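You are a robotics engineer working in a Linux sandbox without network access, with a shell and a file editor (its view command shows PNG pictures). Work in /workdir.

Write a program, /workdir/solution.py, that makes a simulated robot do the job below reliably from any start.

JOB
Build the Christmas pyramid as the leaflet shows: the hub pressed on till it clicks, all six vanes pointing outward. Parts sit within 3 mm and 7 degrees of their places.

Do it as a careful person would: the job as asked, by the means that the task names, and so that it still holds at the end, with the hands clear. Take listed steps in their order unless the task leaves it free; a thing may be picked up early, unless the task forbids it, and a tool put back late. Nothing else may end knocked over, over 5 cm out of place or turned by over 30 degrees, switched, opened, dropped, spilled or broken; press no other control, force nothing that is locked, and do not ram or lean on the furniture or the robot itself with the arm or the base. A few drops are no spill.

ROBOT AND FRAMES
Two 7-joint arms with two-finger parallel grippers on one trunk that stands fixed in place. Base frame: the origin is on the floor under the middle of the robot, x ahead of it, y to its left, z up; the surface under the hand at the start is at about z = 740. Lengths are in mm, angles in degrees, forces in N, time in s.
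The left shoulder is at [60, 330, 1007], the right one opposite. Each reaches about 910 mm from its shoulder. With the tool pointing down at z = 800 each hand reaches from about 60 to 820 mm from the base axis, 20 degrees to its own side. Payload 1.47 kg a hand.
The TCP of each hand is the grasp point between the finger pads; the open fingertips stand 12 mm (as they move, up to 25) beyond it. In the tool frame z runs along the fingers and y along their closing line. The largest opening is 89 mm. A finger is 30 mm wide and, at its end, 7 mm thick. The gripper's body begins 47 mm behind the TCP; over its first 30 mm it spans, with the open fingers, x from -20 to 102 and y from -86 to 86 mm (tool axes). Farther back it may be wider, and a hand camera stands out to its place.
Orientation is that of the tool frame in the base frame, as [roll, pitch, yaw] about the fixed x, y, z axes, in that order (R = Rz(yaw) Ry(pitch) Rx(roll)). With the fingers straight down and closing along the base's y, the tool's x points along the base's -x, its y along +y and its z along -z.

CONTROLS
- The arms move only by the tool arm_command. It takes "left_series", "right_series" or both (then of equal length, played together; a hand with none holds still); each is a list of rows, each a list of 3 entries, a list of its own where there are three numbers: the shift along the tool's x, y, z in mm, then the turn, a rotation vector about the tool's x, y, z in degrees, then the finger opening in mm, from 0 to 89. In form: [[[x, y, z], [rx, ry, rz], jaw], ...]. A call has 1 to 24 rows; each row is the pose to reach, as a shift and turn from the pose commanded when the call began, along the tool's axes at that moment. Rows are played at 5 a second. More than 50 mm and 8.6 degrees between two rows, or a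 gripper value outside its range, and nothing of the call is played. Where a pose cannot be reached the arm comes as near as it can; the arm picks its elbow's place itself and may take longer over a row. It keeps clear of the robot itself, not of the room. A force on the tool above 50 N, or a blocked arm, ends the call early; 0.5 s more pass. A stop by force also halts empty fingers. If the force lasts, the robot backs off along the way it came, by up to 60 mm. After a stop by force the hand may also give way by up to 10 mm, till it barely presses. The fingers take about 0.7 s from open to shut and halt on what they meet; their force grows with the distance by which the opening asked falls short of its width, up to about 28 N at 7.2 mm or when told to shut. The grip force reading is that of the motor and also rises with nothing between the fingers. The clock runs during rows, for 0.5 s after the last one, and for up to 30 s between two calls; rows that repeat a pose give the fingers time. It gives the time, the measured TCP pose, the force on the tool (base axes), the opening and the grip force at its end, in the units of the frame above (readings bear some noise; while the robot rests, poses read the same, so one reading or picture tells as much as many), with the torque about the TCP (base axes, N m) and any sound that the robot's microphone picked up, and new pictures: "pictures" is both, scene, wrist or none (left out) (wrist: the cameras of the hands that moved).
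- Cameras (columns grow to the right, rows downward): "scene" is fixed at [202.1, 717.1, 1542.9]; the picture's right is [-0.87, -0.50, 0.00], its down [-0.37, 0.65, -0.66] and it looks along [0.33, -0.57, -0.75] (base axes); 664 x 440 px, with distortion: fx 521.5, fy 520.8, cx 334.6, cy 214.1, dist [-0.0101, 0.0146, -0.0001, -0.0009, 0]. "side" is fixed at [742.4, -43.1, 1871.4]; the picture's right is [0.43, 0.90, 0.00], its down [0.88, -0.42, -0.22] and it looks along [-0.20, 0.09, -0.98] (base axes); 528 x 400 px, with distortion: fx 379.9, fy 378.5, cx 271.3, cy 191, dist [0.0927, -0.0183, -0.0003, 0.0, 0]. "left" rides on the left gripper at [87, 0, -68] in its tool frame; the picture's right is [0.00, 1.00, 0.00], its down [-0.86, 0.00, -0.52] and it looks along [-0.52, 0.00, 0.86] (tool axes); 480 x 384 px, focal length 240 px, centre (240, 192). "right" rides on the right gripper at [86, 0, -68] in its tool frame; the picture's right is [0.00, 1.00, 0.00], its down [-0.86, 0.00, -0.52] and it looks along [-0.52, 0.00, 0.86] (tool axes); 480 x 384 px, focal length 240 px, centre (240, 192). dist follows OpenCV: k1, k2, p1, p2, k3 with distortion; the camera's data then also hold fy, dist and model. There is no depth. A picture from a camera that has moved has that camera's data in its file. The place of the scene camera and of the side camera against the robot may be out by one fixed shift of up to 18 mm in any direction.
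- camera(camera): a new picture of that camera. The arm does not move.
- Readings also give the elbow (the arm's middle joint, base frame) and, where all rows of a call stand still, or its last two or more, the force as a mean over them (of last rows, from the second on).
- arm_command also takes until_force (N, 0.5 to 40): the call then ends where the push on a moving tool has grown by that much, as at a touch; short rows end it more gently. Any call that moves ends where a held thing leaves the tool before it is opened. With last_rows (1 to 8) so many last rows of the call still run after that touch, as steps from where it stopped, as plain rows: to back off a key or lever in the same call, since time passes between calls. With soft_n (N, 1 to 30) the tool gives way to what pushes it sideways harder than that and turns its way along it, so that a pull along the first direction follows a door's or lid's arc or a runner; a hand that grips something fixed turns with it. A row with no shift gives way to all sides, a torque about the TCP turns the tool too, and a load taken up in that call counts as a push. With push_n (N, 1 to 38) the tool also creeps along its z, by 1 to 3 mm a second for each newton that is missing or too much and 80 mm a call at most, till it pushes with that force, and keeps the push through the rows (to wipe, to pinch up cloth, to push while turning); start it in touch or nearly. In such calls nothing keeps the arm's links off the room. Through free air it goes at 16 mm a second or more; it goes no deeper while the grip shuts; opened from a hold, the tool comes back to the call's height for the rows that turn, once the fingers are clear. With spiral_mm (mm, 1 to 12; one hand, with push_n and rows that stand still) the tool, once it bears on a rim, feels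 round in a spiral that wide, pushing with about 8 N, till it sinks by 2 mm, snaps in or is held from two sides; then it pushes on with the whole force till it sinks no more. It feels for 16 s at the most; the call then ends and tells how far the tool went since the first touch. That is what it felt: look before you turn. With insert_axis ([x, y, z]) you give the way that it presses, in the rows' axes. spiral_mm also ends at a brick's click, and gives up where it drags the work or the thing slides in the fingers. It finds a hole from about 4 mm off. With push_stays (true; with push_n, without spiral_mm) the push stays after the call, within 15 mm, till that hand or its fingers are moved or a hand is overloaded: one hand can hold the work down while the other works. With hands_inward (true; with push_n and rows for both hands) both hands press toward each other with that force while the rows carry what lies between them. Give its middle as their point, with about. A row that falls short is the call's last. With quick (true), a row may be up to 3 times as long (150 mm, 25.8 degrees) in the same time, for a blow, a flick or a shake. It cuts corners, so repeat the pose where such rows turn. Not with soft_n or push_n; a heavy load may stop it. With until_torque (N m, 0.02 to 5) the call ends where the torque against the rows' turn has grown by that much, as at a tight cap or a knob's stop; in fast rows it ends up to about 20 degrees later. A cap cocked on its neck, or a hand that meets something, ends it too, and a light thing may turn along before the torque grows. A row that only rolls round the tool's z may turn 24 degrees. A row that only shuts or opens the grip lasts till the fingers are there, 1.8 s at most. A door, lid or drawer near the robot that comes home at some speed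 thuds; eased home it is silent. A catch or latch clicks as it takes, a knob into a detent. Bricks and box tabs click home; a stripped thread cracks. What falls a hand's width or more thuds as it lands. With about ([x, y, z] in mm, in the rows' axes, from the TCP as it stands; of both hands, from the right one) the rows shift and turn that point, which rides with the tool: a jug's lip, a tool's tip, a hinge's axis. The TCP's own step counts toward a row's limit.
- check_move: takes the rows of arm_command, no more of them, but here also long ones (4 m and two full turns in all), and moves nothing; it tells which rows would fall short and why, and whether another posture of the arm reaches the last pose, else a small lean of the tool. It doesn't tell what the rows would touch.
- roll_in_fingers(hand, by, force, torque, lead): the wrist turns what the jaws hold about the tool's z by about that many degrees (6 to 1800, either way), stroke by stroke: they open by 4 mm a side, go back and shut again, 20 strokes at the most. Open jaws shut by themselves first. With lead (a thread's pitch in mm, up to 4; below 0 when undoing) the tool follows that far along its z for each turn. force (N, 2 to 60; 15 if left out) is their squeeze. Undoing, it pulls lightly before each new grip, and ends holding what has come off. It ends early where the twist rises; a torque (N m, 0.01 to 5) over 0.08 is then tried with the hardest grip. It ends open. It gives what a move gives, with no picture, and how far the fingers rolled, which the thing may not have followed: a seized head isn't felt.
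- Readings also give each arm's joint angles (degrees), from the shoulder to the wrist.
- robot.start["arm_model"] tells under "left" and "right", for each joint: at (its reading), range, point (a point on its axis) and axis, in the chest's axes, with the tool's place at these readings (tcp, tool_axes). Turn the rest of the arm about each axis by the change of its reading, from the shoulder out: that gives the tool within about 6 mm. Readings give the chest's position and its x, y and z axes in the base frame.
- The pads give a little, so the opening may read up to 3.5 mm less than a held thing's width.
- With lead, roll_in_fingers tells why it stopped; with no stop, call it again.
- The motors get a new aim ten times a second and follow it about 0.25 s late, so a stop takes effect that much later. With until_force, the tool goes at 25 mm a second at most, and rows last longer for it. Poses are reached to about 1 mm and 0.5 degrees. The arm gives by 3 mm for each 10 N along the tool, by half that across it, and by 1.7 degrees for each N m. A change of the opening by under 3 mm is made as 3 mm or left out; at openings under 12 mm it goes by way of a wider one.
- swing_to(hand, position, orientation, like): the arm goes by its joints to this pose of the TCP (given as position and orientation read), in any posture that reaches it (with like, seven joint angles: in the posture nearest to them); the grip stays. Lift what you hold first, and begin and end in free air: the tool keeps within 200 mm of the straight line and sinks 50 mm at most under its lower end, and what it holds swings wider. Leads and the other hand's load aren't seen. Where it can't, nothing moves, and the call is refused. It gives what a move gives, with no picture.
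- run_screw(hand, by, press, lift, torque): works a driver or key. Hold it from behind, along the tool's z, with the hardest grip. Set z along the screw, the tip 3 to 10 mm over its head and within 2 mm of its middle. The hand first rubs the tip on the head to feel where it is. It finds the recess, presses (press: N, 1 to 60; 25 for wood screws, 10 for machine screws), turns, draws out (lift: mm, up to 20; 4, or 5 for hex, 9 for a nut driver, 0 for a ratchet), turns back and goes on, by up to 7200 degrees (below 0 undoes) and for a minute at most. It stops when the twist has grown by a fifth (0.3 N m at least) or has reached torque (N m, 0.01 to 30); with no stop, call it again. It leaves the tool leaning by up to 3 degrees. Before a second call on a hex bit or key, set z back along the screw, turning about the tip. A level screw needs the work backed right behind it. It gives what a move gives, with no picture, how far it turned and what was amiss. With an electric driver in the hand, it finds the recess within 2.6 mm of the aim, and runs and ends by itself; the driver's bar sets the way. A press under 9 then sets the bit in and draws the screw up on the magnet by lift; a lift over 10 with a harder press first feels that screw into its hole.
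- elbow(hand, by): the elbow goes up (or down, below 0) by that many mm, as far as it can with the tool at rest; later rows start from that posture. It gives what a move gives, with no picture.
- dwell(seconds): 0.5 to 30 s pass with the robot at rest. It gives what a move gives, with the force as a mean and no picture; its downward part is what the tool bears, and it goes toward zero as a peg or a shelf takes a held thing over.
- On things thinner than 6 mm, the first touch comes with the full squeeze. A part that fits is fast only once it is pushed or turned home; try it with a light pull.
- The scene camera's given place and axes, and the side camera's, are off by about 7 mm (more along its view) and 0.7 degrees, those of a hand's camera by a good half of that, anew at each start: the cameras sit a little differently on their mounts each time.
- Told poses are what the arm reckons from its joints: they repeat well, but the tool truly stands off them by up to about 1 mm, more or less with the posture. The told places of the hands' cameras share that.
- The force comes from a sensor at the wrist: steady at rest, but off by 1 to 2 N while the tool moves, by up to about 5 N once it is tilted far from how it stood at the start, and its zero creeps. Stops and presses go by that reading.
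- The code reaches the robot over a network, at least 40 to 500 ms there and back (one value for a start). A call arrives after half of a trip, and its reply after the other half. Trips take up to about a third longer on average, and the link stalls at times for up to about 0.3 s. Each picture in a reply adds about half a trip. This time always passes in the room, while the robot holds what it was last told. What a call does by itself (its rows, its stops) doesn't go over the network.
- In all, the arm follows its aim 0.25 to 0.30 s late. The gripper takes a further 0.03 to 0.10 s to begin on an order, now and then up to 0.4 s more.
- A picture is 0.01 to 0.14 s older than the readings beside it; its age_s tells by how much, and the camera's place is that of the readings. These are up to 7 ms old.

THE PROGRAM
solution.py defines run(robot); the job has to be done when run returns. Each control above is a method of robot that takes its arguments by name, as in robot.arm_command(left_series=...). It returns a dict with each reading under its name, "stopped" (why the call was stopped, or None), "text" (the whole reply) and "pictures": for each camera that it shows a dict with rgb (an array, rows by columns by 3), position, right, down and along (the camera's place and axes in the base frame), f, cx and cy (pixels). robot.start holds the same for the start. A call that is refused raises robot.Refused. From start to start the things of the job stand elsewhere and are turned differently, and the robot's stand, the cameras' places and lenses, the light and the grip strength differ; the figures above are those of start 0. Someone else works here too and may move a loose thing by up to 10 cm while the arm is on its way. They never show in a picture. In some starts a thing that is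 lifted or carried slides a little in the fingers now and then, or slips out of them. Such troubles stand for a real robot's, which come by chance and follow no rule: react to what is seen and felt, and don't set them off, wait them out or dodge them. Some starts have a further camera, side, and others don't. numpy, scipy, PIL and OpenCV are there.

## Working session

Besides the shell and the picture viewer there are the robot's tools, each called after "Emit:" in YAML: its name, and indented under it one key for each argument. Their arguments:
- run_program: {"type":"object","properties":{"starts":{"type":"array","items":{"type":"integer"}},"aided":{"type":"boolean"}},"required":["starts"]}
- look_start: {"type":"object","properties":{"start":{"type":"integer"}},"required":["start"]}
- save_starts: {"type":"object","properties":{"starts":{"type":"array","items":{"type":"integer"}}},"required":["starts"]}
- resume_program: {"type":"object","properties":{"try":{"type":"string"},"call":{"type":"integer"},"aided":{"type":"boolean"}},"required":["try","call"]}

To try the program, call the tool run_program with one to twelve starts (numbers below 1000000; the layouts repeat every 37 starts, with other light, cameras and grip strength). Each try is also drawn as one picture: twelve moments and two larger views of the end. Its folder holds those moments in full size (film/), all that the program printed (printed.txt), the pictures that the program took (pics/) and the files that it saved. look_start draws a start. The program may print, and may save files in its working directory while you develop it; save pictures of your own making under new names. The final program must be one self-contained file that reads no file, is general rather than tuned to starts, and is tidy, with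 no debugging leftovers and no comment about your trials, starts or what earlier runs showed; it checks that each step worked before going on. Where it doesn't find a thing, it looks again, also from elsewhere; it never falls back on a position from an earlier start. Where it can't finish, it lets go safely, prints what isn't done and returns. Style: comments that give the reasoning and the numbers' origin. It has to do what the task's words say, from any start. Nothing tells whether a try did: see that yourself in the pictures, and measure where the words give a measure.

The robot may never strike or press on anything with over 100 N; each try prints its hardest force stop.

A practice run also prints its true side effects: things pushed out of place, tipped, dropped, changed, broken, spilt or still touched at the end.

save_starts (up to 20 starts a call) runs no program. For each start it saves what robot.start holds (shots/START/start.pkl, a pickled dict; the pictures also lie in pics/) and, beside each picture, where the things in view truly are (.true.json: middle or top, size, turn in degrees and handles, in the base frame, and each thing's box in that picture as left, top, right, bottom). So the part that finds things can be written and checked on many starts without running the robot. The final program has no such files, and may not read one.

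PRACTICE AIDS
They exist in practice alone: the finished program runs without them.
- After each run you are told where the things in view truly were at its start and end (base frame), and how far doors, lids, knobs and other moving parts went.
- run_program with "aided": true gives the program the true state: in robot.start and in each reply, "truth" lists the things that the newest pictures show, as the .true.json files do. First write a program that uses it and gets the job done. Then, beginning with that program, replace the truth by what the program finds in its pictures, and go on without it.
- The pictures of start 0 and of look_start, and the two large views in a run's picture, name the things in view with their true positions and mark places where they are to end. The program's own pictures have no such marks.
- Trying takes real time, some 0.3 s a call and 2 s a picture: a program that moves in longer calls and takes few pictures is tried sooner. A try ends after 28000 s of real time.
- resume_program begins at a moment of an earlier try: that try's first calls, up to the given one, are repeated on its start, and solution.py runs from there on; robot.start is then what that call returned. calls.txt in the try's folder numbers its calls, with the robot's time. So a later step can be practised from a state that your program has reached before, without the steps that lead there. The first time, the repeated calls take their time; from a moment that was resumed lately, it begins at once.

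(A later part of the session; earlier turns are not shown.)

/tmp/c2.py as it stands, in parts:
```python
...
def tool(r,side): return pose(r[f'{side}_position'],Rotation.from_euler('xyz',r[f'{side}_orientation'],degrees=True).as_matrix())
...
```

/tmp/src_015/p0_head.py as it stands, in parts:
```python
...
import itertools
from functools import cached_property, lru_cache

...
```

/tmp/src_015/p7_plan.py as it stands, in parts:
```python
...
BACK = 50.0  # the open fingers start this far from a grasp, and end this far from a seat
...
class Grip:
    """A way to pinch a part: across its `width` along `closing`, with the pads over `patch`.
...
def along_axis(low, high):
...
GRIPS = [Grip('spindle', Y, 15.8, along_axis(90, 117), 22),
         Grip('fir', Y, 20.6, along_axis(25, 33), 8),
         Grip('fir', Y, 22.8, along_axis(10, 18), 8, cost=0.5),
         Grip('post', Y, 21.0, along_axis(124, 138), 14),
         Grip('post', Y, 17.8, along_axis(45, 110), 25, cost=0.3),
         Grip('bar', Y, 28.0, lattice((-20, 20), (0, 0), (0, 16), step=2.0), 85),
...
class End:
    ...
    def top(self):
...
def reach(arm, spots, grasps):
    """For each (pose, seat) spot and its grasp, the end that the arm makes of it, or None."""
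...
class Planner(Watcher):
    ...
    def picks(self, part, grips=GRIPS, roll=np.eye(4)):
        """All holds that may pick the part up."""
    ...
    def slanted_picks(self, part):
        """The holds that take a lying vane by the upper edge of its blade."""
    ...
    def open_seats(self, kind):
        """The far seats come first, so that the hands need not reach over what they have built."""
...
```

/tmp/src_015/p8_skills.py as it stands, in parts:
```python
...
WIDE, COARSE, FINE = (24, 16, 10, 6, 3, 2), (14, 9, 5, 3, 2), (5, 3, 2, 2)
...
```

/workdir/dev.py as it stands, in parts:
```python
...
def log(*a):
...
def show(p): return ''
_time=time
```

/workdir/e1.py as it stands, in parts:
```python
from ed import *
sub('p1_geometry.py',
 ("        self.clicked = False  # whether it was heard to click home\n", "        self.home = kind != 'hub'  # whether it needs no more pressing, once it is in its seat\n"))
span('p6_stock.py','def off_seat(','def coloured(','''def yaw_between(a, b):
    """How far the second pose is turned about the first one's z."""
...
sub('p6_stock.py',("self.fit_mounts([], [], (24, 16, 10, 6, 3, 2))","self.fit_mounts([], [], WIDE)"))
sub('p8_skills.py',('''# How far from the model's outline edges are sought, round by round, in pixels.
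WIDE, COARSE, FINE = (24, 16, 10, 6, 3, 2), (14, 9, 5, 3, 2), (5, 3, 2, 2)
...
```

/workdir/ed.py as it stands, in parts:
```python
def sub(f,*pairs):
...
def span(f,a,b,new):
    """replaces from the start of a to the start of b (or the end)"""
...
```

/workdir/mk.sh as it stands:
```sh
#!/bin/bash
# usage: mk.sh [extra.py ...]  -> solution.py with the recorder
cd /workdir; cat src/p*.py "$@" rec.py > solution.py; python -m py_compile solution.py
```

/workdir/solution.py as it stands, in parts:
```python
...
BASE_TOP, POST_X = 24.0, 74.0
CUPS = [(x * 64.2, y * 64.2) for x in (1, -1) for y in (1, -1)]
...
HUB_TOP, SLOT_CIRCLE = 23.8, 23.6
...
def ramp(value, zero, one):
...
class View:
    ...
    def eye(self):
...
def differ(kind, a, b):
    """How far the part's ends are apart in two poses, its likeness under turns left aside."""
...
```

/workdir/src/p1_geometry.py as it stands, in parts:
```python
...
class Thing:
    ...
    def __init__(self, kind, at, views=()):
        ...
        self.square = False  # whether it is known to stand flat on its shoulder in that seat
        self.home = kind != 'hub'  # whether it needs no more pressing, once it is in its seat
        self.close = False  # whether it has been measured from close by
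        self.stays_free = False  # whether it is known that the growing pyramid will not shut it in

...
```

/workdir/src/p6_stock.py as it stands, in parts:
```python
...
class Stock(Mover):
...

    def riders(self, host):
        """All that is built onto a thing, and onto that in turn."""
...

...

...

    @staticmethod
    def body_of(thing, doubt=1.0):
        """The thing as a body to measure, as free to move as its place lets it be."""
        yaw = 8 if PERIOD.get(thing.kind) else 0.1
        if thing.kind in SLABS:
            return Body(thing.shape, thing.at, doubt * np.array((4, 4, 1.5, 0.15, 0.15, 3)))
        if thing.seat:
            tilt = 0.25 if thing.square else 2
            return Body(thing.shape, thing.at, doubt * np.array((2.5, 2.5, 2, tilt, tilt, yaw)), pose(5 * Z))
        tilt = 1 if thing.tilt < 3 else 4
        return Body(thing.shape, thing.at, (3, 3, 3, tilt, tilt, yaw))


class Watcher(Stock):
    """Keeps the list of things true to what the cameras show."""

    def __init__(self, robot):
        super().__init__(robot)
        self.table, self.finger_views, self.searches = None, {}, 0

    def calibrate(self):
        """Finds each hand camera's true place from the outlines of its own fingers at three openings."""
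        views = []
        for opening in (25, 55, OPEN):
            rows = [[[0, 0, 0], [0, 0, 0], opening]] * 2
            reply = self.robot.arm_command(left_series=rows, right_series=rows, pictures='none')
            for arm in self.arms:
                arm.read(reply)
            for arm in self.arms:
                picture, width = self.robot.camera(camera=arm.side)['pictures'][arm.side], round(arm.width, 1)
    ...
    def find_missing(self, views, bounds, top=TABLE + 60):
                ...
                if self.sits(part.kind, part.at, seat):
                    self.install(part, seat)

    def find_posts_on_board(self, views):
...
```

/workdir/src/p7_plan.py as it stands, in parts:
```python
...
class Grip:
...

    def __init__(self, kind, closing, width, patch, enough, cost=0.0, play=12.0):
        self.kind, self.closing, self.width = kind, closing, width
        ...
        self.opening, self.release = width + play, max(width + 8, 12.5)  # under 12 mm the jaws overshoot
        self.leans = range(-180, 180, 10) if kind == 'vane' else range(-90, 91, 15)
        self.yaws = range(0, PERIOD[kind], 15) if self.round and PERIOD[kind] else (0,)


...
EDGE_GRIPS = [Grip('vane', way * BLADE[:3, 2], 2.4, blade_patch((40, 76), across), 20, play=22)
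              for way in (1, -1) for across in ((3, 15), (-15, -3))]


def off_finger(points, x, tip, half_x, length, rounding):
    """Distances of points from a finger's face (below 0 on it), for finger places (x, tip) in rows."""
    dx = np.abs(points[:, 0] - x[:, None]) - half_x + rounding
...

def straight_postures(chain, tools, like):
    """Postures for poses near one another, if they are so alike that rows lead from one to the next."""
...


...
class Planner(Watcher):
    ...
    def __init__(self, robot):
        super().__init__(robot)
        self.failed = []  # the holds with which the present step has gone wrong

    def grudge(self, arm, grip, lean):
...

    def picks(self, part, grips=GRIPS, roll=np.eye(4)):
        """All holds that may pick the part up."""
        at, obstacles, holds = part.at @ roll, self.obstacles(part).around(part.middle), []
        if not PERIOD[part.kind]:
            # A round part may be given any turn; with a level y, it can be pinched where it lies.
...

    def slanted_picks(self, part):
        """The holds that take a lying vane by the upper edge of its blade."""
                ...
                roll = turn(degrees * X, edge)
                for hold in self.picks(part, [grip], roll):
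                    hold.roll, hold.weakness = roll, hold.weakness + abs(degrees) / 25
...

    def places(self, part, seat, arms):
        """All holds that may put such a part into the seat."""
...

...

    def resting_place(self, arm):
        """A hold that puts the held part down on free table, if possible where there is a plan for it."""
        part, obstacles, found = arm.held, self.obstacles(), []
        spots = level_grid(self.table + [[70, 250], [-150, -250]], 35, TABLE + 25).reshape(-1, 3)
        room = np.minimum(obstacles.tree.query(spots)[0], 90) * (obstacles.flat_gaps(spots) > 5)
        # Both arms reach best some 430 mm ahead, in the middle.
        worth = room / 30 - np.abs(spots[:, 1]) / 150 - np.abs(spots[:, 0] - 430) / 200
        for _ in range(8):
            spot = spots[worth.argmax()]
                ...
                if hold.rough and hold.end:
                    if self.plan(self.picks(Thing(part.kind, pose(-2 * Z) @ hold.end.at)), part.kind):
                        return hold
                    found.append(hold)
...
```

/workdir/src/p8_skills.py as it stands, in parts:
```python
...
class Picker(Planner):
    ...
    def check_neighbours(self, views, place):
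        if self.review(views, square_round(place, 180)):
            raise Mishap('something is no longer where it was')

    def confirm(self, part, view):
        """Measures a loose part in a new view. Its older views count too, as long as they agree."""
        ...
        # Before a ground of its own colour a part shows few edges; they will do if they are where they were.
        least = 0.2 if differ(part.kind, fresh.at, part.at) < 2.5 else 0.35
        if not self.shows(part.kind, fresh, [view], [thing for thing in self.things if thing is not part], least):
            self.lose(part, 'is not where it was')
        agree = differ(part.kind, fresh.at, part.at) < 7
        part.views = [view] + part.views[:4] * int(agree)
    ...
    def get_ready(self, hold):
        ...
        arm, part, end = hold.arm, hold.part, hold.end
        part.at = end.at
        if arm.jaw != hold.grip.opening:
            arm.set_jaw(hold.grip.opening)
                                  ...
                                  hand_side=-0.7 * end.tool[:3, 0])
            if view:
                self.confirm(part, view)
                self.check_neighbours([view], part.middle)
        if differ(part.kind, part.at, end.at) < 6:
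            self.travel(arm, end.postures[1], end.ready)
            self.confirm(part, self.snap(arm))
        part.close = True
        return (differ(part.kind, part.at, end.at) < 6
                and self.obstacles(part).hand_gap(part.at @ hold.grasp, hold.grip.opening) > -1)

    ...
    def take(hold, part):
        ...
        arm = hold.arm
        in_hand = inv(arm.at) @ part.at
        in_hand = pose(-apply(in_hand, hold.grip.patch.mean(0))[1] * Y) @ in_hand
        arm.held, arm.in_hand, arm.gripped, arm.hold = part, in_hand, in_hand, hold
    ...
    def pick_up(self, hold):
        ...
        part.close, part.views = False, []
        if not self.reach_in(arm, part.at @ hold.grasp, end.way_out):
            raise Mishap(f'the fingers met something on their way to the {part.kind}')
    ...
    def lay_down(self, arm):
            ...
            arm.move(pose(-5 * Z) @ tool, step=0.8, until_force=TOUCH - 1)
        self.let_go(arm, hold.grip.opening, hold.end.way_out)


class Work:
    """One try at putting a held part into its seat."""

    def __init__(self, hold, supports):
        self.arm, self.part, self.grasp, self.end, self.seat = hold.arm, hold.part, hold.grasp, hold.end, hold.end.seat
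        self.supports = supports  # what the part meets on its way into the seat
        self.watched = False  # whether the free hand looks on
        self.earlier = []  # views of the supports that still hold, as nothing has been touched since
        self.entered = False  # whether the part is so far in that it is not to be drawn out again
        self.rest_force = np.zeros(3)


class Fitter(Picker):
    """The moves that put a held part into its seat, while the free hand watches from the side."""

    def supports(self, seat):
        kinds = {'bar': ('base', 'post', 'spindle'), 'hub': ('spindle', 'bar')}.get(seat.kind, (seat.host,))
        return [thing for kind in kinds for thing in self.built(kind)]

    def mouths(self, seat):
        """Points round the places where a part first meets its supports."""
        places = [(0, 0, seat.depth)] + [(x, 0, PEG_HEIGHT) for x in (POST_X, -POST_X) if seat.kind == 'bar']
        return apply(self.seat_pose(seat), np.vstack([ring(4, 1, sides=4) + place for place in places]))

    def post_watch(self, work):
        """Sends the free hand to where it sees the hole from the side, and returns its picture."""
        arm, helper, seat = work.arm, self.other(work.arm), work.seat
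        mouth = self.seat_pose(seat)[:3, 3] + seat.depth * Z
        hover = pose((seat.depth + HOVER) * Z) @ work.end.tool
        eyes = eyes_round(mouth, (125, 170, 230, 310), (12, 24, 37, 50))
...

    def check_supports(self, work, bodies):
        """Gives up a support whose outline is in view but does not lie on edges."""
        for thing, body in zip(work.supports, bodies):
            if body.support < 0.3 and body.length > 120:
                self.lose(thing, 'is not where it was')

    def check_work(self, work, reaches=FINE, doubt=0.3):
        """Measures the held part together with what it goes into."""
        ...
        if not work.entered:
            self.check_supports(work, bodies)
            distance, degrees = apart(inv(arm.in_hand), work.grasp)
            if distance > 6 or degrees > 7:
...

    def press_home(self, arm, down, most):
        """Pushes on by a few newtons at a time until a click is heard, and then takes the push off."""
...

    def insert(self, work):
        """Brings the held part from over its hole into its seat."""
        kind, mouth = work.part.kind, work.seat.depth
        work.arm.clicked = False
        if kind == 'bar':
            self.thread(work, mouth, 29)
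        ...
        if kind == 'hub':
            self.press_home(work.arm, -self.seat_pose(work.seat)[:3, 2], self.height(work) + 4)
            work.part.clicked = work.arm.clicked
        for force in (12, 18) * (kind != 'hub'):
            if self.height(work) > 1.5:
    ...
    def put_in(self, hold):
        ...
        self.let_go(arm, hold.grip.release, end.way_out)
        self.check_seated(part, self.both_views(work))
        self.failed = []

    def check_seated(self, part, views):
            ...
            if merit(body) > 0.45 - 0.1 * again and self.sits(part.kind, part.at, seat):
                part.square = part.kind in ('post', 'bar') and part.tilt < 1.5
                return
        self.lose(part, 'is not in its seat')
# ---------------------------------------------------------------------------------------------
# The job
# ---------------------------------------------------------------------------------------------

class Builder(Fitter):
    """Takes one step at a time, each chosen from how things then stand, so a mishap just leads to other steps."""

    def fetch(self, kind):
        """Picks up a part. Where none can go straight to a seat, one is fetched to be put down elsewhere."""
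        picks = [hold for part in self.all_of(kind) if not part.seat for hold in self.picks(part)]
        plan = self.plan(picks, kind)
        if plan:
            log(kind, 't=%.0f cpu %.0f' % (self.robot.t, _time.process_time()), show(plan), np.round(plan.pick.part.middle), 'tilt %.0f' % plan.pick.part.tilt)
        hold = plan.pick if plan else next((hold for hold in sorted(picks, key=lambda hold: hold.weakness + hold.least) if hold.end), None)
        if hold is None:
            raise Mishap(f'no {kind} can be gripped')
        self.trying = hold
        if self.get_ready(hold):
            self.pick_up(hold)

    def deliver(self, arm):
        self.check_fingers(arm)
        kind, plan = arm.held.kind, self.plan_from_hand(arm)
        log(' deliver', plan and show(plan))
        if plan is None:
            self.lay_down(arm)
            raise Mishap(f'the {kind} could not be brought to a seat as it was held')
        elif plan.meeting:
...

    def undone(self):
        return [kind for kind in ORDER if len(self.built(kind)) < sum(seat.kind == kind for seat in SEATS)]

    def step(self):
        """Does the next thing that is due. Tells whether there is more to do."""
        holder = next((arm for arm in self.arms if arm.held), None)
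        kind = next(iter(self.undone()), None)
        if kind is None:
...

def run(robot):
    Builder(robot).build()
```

```bash
cd /workdir && cat > e2.py <<'EOF'
from ed import *
sub('p1_geometry.py',
 ("        self.home = kind != 'hub'  # whether it needs no more pressing, once it is in its seat\n", "        self.fast = kind != 'hub'  # whether it holds once it is in its seat; the hub has to click first\n"))
sub('p7_plan.py',
 ('''              for way in (1, -1) for across in ((3, 15), (-15, -3))]
''','''              for way in (1, -1) for across in ((3, 15), (-15, -3))]
# Handles on what is built: a cup to drag the base by, and the knob that the fingers straddle to press the hub.
CUP = Grip('cup', Y, 19.6, along_axis(28, 40), 7)
KNOB = Grip('hub', Y, 14.6, along_axis(HUB_TOP, 40), 10, leans=range(-30, 31, 10))
'''),
 ("cost=0.0, play=12.0):","cost=0.0, play=12.0, leans=range(-90, 91, 15)):"),
 ("if kind == 'vane' else range(-90, 91, 15)","if kind == 'vane' else leans"),
 ('''    def picks(self, part, grips=GRIPS, roll=np.eye(4)):
        """All holds that may pick the part up."""
        at, obstacles, holds = part.at @ roll, self.obstacles(part).around(part.middle), []
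''','''    def picks(self, part, obstacles=None, grips=GRIPS, roll=np.eye(4)):
        """All holds that may pick the part up."""
        at, obstacles, holds = part.at @ roll, (obstacles or self.obstacles(part)).around(part.middle), []
'''),
 ("    def slanted_picks(self, part):","    def slanted_picks(self, part, obstacles=None):"),
 ("self.picks(part, [grip], roll)","self.picks(part, obstacles, [grip], roll)"),
 ('''    def places(self, part, seat, arms):''','''    def any_pick(self, parts, obstacles=None):
        """A hold that picks up one of the parts, wherever that is to go; or None."""
        return (first_possible(hold for part in parts for hold in self.picks(part, obstacles))
                or first_possible(hold for part in parts for hold in self.slanted_picks(part, obstacles)))

    def places(self, part, seat, arms):'''),
 ('''def straight_postures(''','''def first_possible(holds):
    return next((hold for hold in sorted(holds, key=lambda hold: hold.weakness + hold.least) if hold.end), None)


def straight_postures('''),
 ('''    def resting_place(self, arm):
        """A hold that puts the held part down on free table, if possible where there is a plan for it."""
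''','''    def in_due_time(self, part):
        """What will stand round a loose part when it is the last of its kind."""
        done, poses = ORDER[:ORDER.index(part.kind) + 1], {'base': self.built('base')[0].at}
        things = [thing for thing in self.things if thing.kind not in done]
        for seat in [seat for seat in SEATS if seat.kind in done]:
            poses[seat.kind] = poses[seat.host] @ seat.on_host
            things.append(Thing(seat.kind, poses[seat.kind]))
        return Obstacles(things, self.wall)

    def rescue(self):
        """A hold for a part that can be gripped now, but not once the pyramid has grown beside it; or None."""
        for part in [part for kind in ORDER[1:] for part in self.loose(kind) if not part.stays_free]:
            near = norm((part.middle - self.built('base')[0].middle)[:2]) < 260
            part.stays_free = not near or bool(self.any_pick([part], self.in_due_time(part)))
            hold = None if part.stays_free else self.any_pick([part])
            if hold:
                return hold
        return None

    def out_of_reach(self, part):
        """Whether no hold at all could put such a part into one of its seats."""
        return not all(first_possible(self.places(part, seat, self.arms)) for seat in self.open_seats(part.kind))

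    def better_stand(self, part):
        """A hold of a cup, and a shift of the base by that cup that brings the part's seats within reach."""
        base = self.built('base')[0]
        stood, rest = base.at, [thing for thing in self.things if thing is not base]
        cups = [Thing('cup', stood @ pose((*cup, 0))) for cup in CUPS]
        over_base = Obstacles(rest, self.wall, TABLE + BASE_TOP + 2.8)
        hold = first_possible(hold for cup in cups for hold in self.picks(cup, over_base, [CUP]))
        around = Obstacles([thing for thing in rest if not thing.seat], self.wall, -np.inf)
        for far, way in itertools.product((25, 35, 45, 65, 90) if hold else (), (180, 155, 205, 130, 230)):
            shifts = np.outer(np.linspace(0, far, 6), heading(way))
            gaps = [min(around.load_gap(base, pose(shift) @ stood), around.hand_gap(pose(shift) @ hold.end.tool, CUP.opening)) for shift in shifts]
            if min(gaps) < min(gaps[0] - 1, 4) or straight_postures(hold.arm.chain, [pose(shifts[-1]) @ hold.end.tool, hold.end.tool], hold.end.joints) is None:
                continue
            # The last 10 mm of the shift are to spare.
            self.update(base, pose((far - 10) * heading(way)) @ stood)
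            enough = not self.out_of_reach(part)
            self.update(base, stood)
            if enough:
                return hold, shifts[-1]
        return None

    def resting_place(self, arm):
        """A hold that puts the held part down on free table, if possible where there is a plan for it."""
'''),
 ('''        # Both arms reach best some 430 mm ahead, in the middle.
        worth = room / 30 - np.abs(spots[:, 1]) / 150 - np.abs(spots[:, 0] - 430) / 200
''','''        # Both arms reach best some 430 mm ahead, in the middle; but the vanes will span 200 mm.
        worth = room / 30 - np.abs(spots[:, 1]) / 150 - np.abs(spots[:, 0] - 430) / 200
        worth -= sum(4 * ramp(norm(spots - base.middle), 230, 170) for base in self.all_of('base'))
'''),
 ('''                    if self.plan(self.picks(Thing(part.kind, pose(-2 * Z) @ hold.end.at)), part.kind):
''','''                    picks = self.picks(Thing(part.kind, pose(-2 * Z) @ hold.end.at))
                    if self.plan(picks, part.kind) if self.due() == part.kind else first_possible(picks):
'''))
sub('p6_stock.py',('''    def riders(self, host):''','''    def undone(self):
        return [kind for kind in ORDER if sum(part.fast for part in self.built(kind)) < sum(seat.kind == kind for seat in SEATS)]

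    def due(self):
        return next(iter(self.undone()), None)

    def riders(self, host):'''))
sub('p8_skills.py',
 ('''        if self.review(views, square_round(place, 180)):
            raise''','''        self.review(views, square_round(place, 180), sure=False)
        if self.last_seen is not None:
            raise'''),
 ('''        least = 0.2 if differ(part.kind, fresh.at, part.at) < 2.5 else 0.35
        if not self.shows(part.kind, fresh, [view], [thing for thing in self.things if thing is not part], least):
            self.lose(part, 'is not where it was')
''','''        unmoved, others = differ(part.kind, fresh.at, part.at) < 2.5, [thing for thing in self.things if thing is not part]
        if not (unmoved and merit(fresh) > 0.7 or self.shows(part.kind, fresh, [view], others, 0.2 if unmoved else 0.35)):
            self.lose(part, 'is not where it was')
'''),
 ('''        part.at = end.at
        if arm.jaw''','''        part.at = planned = end.at @ inv(hold.roll)
        if arm.jaw'''),
 ("        if differ(part.kind, part.at, end.at) < 6:\n","        if differ(part.kind, part.at, planned) < 6:\n"),
 ('''        return (differ(part.kind, part.at, end.at) < 6
                and self.obstacles(part).hand_gap(part.at @ hold.grasp, hold.grip.opening) > -1)''',
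  '''        return (differ(part.kind, part.at, planned) < 6
                and self.obstacles(part).hand_gap(part.at @ hold.roll @ hold.grasp, hold.grip.opening) > -1)'''),
 ("        in_hand = inv(arm.at) @ part.at\n        in_hand = pose","        in_hand = inv(arm.at) @ part.at @ hold.roll\n        in_hand = pose"),
 ("self.reach_in(arm, part.at @ hold.grasp, end.way_out)","self.reach_in(arm, part.at @ hold.roll @ hold.grasp, end.way_out)"),
 ('''        self.let_go(arm, hold.grip.opening, hold.end.way_out)


class Work''','''        self.let_go(arm, hold.grip.opening, hold.end.way_out)
        part.stays_free = True

    def close_in(self, hold, thing):
        """Brings the open fingers round a handle on a built thing, which is measured once more on the way."""
        arm, end, planned = hold.arm, hold.end, thing.at
        self.trying = hold
        if arm.jaw != hold.grip.opening:
            arm.set_jaw(hold.grip.opening)
        self.make_room(arm, end.postures)
        self.travel(arm, end.postures[1], end.ready)
        view = self.snap(arm)
        self.check_supports([thing], self.measure([view], [thing], COARSE))
        self.check_neighbours([view], thing.middle)
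        if not self.reach_in(arm, thing.at @ inv(planned) @ end.tool, end.way_out):
            raise Mishap(f'the fingers met something on their way to the {thing.kind}')

    def drag_base(self, hold, shift):
        """Slides the base by one of its cups. It may turn on the way, so it is sought again afterwards."""
        arm, base = hold.arm, self.built('base')[0]
        log('drag', np.round(shift), _sh(hold))
        self.close_in(hold, base)
        if self.pinch(arm, CUP):
            start = arm.at
            arm.shift(shift, step=2.5, until_force=15)
            log('  dragged', np.round((arm.at - start)[:3, 3]), np.round(arm.force, 1))
            self.update(base, pose((arm.at - start)[:3, 3]) @ base.at)
        self.let_go(arm, CUP.opening, hold.end.way_out)
        self.last_seen = base.middle


class Work'''),
 ('''    def check_supports(self, work, bodies):
        """Gives up a support whose outline is in view but does not lie on edges."""
        for thing, body in zip(work.supports, bodies):
            if body.support < 0.3 and body.length > 120:
                self.lose(thing, 'is not where it was')

''',''),
 ('''    def confirm(self, part, view):''','''    def check_supports(self, things, bodies):
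        """Doubts a built thing whose outline is in view but does not lie on edges."""
        for thing, body in zip(things, bodies):
            if body.support < 0.3 and body.length > 120:
                self.last_seen = thing.middle
                raise Mishap(f'the {thing.kind} is not where it was')

    def confirm(self, part, view):'''),
 ("            self.check_supports(work, bodies)\n            distance","            self.check_supports(work.supports, bodies)\n            distance"),
 ("'hub': ('spindle', 'bar')}","'hub': ('bar', 'spindle')}"),
 ('''            self.press_home(work.arm, -self.seat_pose(work.seat)[:3, 2], self.height(work) + 4)
            work.part.clicked = work.arm.clicked
''','''            work.part.fast = self.press_home(work.arm, self.height(work) + 2.5)
'''),
 ("        work.arm.clicked = False\n        if kind == 'bar':","        work.arm.clicked = False\n        if kind == 'bar':"),
 ('''        if view:
            bodies = self.measure([view], work.supports, COARSE, doubt=0.6)''','''        if view:
            if seat.host != 'base':
                self.refind_rotor([view])
            bodies = self.measure([view], work.supports, COARSE, doubt=0.6)'''),
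 ("            self.check_supports(work, bodies)\n            self.check_neighbours","            self.check_supports(work.supports, bodies)\n            self.check_neighbours"),
 ("        self.check_seated(part, self.both_views(work))\n        self.failed = []\n","        self.check_seated(part, self.both_views(work))\n"),
 ('''                part.square = part.kind in ('post', 'bar') and part.tilt < 1.5
''','''                self.install(part, seat)
'''),
 )
span('p8_skills.py','    def press_home(','    def insert(','''    @staticmethod
    def press_home(arm, most):
        """Pushes down by a few newtons at a time until a click is heard, and then takes the push off.

        It gives up after `most` mm. Tells whether it clicked, or has borne more than any click takes.
        """
        start, rest, push = arm.at, arm.force, 0.0
        for _ in range(30):
            log('   push %.1f' % (start - arm.at)[2, 3], np.round(arm.force - rest, 1))
            if arm.clicked or (start - arm.at)[2, 3] > most or push > 33:
                break
            arm.shift(-1.5 * Z, step=0.5)
            push = (arm.force - rest)[2]
        arm.shift(0.3 * max(push, 0) * Z, step=2)  # the arm gives 0.3 mm for each N
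        return arm.clicked or push > 33

    def tamp(self, hub):
        """Where the hub has slid in the fingers rather than clicked, the fingertips press on its top."""
        hold = first_possible(self.picks(hub, grips=[KNOB]))
        if hold is None:
            raise Mishap('the top of the hub is out of reach')
        log('tamp', _sh(hold))
        self.close_in(hold, hub)
        hold.arm.clicked = False
        hub.fast = self.press_home(hold.arm, 20)
        hold.arm.shift(BACK * hold.end.way_out, step=8)
        self.check_seated(hub, [self.snap(hold.arm)])

''')
span('p8_skills.py','    def fetch(','    def deliver(','''    def fetch(self, kind):
        """Picks up a part. Where none can go straight to a seat, one is fetched to be put down elsewhere."""
        parts, hold = self.loose(kind), self.rescue()
        if hold:
            log('rescue', hold.part.kind, _sh(hold), np.round(hold.part.middle))
        if hold is None:
            stand = self.out_of_reach(parts[0]) and self.better_stand(parts[0])
            if stand:
                self.drag_base(*stand)
                return
            plan = self.plan([hold for part in parts for hold in self.picks(part)], kind)
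            log(kind, 't=%.0f cpu %.0f' % (self.robot.t, _time.process_time()), *([show(plan), np.round(plan.pick.part.middle), 'tilt %.0f' % plan.pick.part.tilt] if plan else ['no plan']))
            hold = plan.pick if plan else self.any_pick(parts)
        if hold is None:
            self.lose(parts[self.searches % len(parts)], 'cannot be gripped where it seems to lie')
        self.trying = hold
        if self.get_ready(hold):
            self.pick_up(hold)

''')
span('p8_skills.py','    def undone(','def run(','''    def inspect(self):
        """Looks at the finished pyramid from all round, since a later step may have undone an earlier one."""
        base = self.built('base')[0]
        views = self.look_round(base.middle + 110 * Z, 4, (270, 340), (15, 30, 45))
        self.refind_base(views)
        self.refind_rotor(views)
        self.review(views, square_round(base.middle, 150), sure=False)
        parts = self.built('candle') + self.built('vane')
        for part, body in zip(parts, self.measure(views, parts, FINE) if views else ()):
            local = inv(turned_like(part.kind, self.seat_pose(part.seat), part.at)) @ part.at
            log('  final', part.kind, '%.2f' % merit(body), np.round(local[:3, 3], 1), np.round(rotvec(local), 1))
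            if merit(body) > 0.6 and not self.sits(part.kind, part.at, part.seat):
                self.check_seated(part, views)
        if self.last_seen is not None:
            raise Mishap('something is amiss with the pyramid')

    def step(self):
        """Does the next thing that is due. Tells whether the job is done."""
        holder, kind = next((arm for arm in self.arms if arm.held), None), self.due()
        self.keep_over, self.trying = None, None
        if self.table is None:
            self.first_look()
        elif self.last_seen is not None or self.missing('base') or (kind and not self.loose(kind) and self.missing(kind)):
            self.search()
            for wanted in filter(None, ('base', self.due())):
                if self.missing(wanted) and not self.loose(wanted):
                    raise Mishap(f'the {wanted} is not to be found')
        elif holder and holder.held.kind == kind:
            self.deliver(holder)
        elif holder:
            self.lay_down(holder)
        elif kind is None:
            self.inspect()
            return True
        elif self.loose(kind):
            self.fetch(kind)
        else:
            self.tamp(self.built('hub')[0])
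        return False

    def build(self):
        """Goes on until the job is done, or until many steps in a row have built nothing new."""
        most, idle, trouble = 0, 0, None
        while idle < PATIENCE:
            try:
                if trouble:
                    trouble = None
                    self.recover()
                if self.step():
                    return True
            except (Mishap, self.robot.Refused) as mishap:
                log('MISHAP', mishap)
                trouble = mishap
                print(f'Trying again: {mishap}.')
            count = sum(thing.fast for thing in self.things if thing.seat)
            if count > most:
                most, idle, self.failed = count, 0, []
            idle += 1
        return False

    def finish(self):
        """Puts down what is still held, and takes the hands away."""
        self.keep_over = None
        for arm in self.arms:
            with suppress(Mishap, self.robot.Refused):
                self.back_off(arm)
                if arm.held:
                    self.lay_down(arm)
        for arm in self.arms:
            with suppress(Mishap, self.robot.Refused):
                self.park(arm)


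''')
span('p8_skills.py','def run(',None,'''def run(robot):
    builder = Builder(robot)
    done = builder.build()
    builder.finish()
    log('END', done)
    if done:
        print('The pyramid is built.')
    else:
        print('Not done:', ', '.join(builder.undone()) or 'the last check of the pyramid')
''')
sub('p8_skills.py',("# The job\n# ---------------------------------------------------------------------------------------------\n\n","# The job\n# ---------------------------------------------------------------------------------------------\n\nPATIENCE = 45  # steps; a part takes two or three of them, and a mishap a few more\n\n\n"))
sub('p7_plan.py',("        self.failed = []  # the holds with which the present step has gone wrong\n","        self.trying, self.failed = None, []  # the hold in use, and those with which this part has gone wrong\n"))
sub('p0_head.py',("from functools import","from contextlib import suppress\nfrom functools import"))
EOF
python e2.py && ./mk.sh && cat dev.py fake.py | head -40; python -m pyflakes solution.py 2>&1 | head
```

```text
import glob,os,sys,pickle,time
exec(compile(''.join(open(f).read() for f in sorted(glob.glob('/workdir/src/p*.py'))),'/workdir/_all.py','exec'))
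open('/workdir/_all.py','w').write(''.join(open(f).read() for f in sorted(glob.glob('/workdir/src/p*.py'))))
np.set_printoptions(precision=2,suppress=True,linewidth=200)
def told(p):
    C=np.c_[p['right'],p['down'],p['along']];u,_,v=np.linalg.svd(C);return pose(p['position'],u@v)
def draw(view,items,screens=(),sc=3,crop=True,pad=25,size=None):
    P=[]
    for shape,at in items:
        pts,n,c,w=outline(view,shape,at,[*screens,*[i for i in items if i[1] is not at]],3)
        if len(pts): P.append(view.project(apply(at,pts))[0])
    P=np.vstack(P) if P else np.array([[240,192.]])
    lo=np.maximum(P.min(0)-pad,0).astype(int);hi=np.minimum(P.max(0)+pad,view.size).astype(int)
    if not crop: lo,hi=np.array([0,0]),view.size
    if size: sc=min(6,size/max(hi-lo))
    im=cv2.resize(view.rgb[lo[1]:hi[1],lo[0]:hi[0],::-1].astype(np.uint8),None,fx=sc,fy=sc,interpolation=cv2.INTER_CUBIC)
    for u in (P-lo)*sc: cv2.circle(im,tuple(np.round((u-.5)*16).astype(int)),16 if sc>1.5 else 8,(255,0,255),-1,cv2.LINE_AA,4)
    return im[::-1,::-1].copy()
def sheet(ims,out='/workdir/v/a.png',width=1900,labels=None):
    rows=[[]];w=0
    for k,i in enumerate(ims):
        if labels: i=i.copy();cv2.putText(i,str(labels[k]),(2,12),0,.45,(0,0,0),3);cv2.putText(i,str(labels[k]),(2,12),0,.45,(0,255,255),1)
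        if w+i.shape[1]>width and rows[-1]: rows.append([]);w=0
        rows[-1].append(i);w+=i.shape[1]+2
    R=[]
    for r in rows:
        h=max(i.shape[0] for i in r);R.append(np.hstack([cv2.copyMakeBorder(i,0,h-i.shape[0]+2,0,2,0) for i in r]))
    w=max(r.shape[1] for r in R)
    cv2.imwrite(out,np.vstack([cv2.copyMakeBorder(r,0,0,0,w-r.shape[1],0) for r in R]))
def log(*a):
    if VERBOSE: print(*a)
VERBOSE=[]
def show(p): return ''
_time=time
from dev import *
class Fake:
    class Refused(Exception): pass
    def __init__(s,start):
        s.start=start;s.state={k:v for k,v in start.items() if k not in('pictures','arm_model')};s.ch={a:Chain(start,a) for a in('left','right')};s.n=0;s.t=0;s.verbose=0
    def T(s,a): return pose(s.state[a+'_position'],Rotation.from_euler('xyz',s.state[a+'_orientation'],degrees=True).as_matrix())
python3.13: No module named pyflakes
```

```bash
cd /workdir && cat >> dev.py <<'EOF'
def _sh(h): return f"{h.arm.side[0]}w{h.grip.width:.0f}l{h.lean}t{angle(h.end.tool[:3,2],-Z):.0f}({h.weakness:.1f},{h.cost:.1f})"
EOF
cat > t6.py <<'EOF'
from t5 import *
for i in map(int,sys.argv[1:]):
    m=world(i);t0=time.time();o=[]
    if m.missing('base'): print(i,'no base');continue
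    for k in range(6):
        h=m.rescue()
        if not h: break
        o.append(f'rescue {h.part.kind} {_sh(h)}');m.things.remove(h.part)
    o.append('%.0fs'%(time.time()-t0))
    for kind in ORDER:
        t0=time.time()
        part=Thing(kind,np.eye(4))
        if m.out_of_reach(part):
            s=m.better_stand(part)
            o.append(f'{kind} base {np.round(m.built("base")[0].at[:2,3])} yaw {azimuth(m.built("base")[0].at[:3,0]):.0f} '+(f'drag {np.round(s[1][:2])} {_sh(s[0])}' if s else 'NO STAND')+' %.0fs'%(time.time()-t0))
            if s: b=m.built('base')[0];m.update(b,pose(s[1])@b.at)
        skip(m,kind)
    print(i,' | '.join(o),flush=True)
EOF
export OMP_NUM_THREADS=1 OPENBLAS_NUM_THREADS=1; ls worlds; (timeout 560 python t6.py 1 3 18 23 0 2 4 5 6 7 8 10 > /tmp/o1 2>&1 &) ; timeout 560 python t6.py 11 12 13 14 15 16 17 19 20 21 22 25 > /tmp/o2 2>&1; sleep 20; cat /tmp/o1 /tmp/o2
```

```text
0.pkl
1.pkl
10.pkl
11.pkl
12.pkl
13.pkl
14.pkl
15.pkl
16.pkl
17.pkl
18.pkl
19.pkl
2.pkl
20.pkl
21.pkl
22.pkl
23.pkl
25.pkl
3.pkl
4.pkl
5.pkl
6.pkl
7.pkl
8.pkl
Traceback (most recent call last):
  File "/workdir/t6.py", line 8, in <module>
    o.append(f'rescue {h.part.kind} {_sh(h)}');m.things.remove(h.part)
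                                     ^^^
NameError: name '_sh' is not defined. Did you mean: 'sh'?
11 9s
12 2s
13 2s
14 2s
15 1s
Traceback (most recent call last):
  File "/workdir/t6.py", line 8, in <module>
    o.append(f'rescue {h.part.kind} {_sh(h)}');m.things.remove(h.part)
                                     ^^^
NameError: name '_sh' is not defined. Did you mean: 'sh'?
```

```bash
cd /workdir && sed -i 's/_sh(/sh(/g' t6.py; export OMP_NUM_THREADS=1 OPENBLAS_NUM_THREADS=1; (timeout 560 python t6.py 1 3 18 23 0 2 4 5 6 7 8 10 > /tmp/o1 2>&1 &) ; timeout 560 python t6.py 16 17 19 20 21 22 25 > /tmp/o2 2>&1; while pgrep -f t6.py >/dev/null; do sleep 2; done; cat /tmp/o1 /tmp/o2
```

```text
1 rescue vane rw9l-50t37(1.3,1.5) | 7s | candle base [717. -41.] yaw 78 drag [-90.   0.] rw20l30t30(0.3,0.9) 13s
3 1s | candle base [645.  12.] yaw 69 drag [-25.   0.] rw20l30t30(0.3,1.2) 2s
18 rescue vane rw9l130t44(1.1,1.4) | 1s | candle base [678.  76.] yaw 109 drag [-45.   0.] lw20l30t30(0.3,1.2) 9s
23 1s | candle base [649. -81.] yaw 73 drag [-25.   0.] rw20l-30t30(0.2,0.9) 2s
0 1s
2 1s
4 1s
5 1s
6 1s
7 1s
8 2s
10 1s
16 rescue vane rw9l-50t36(1.0,0.9) | rescue vane rw9l50t36(1.6,1.2) | 8s
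17 1s
19 1s
20 1s
21 1s
22 1s
25 2s
```

```bash
cd /workdir && ./mk.sh && cp -r src /tmp/src_016
```

```text
(no output)
```

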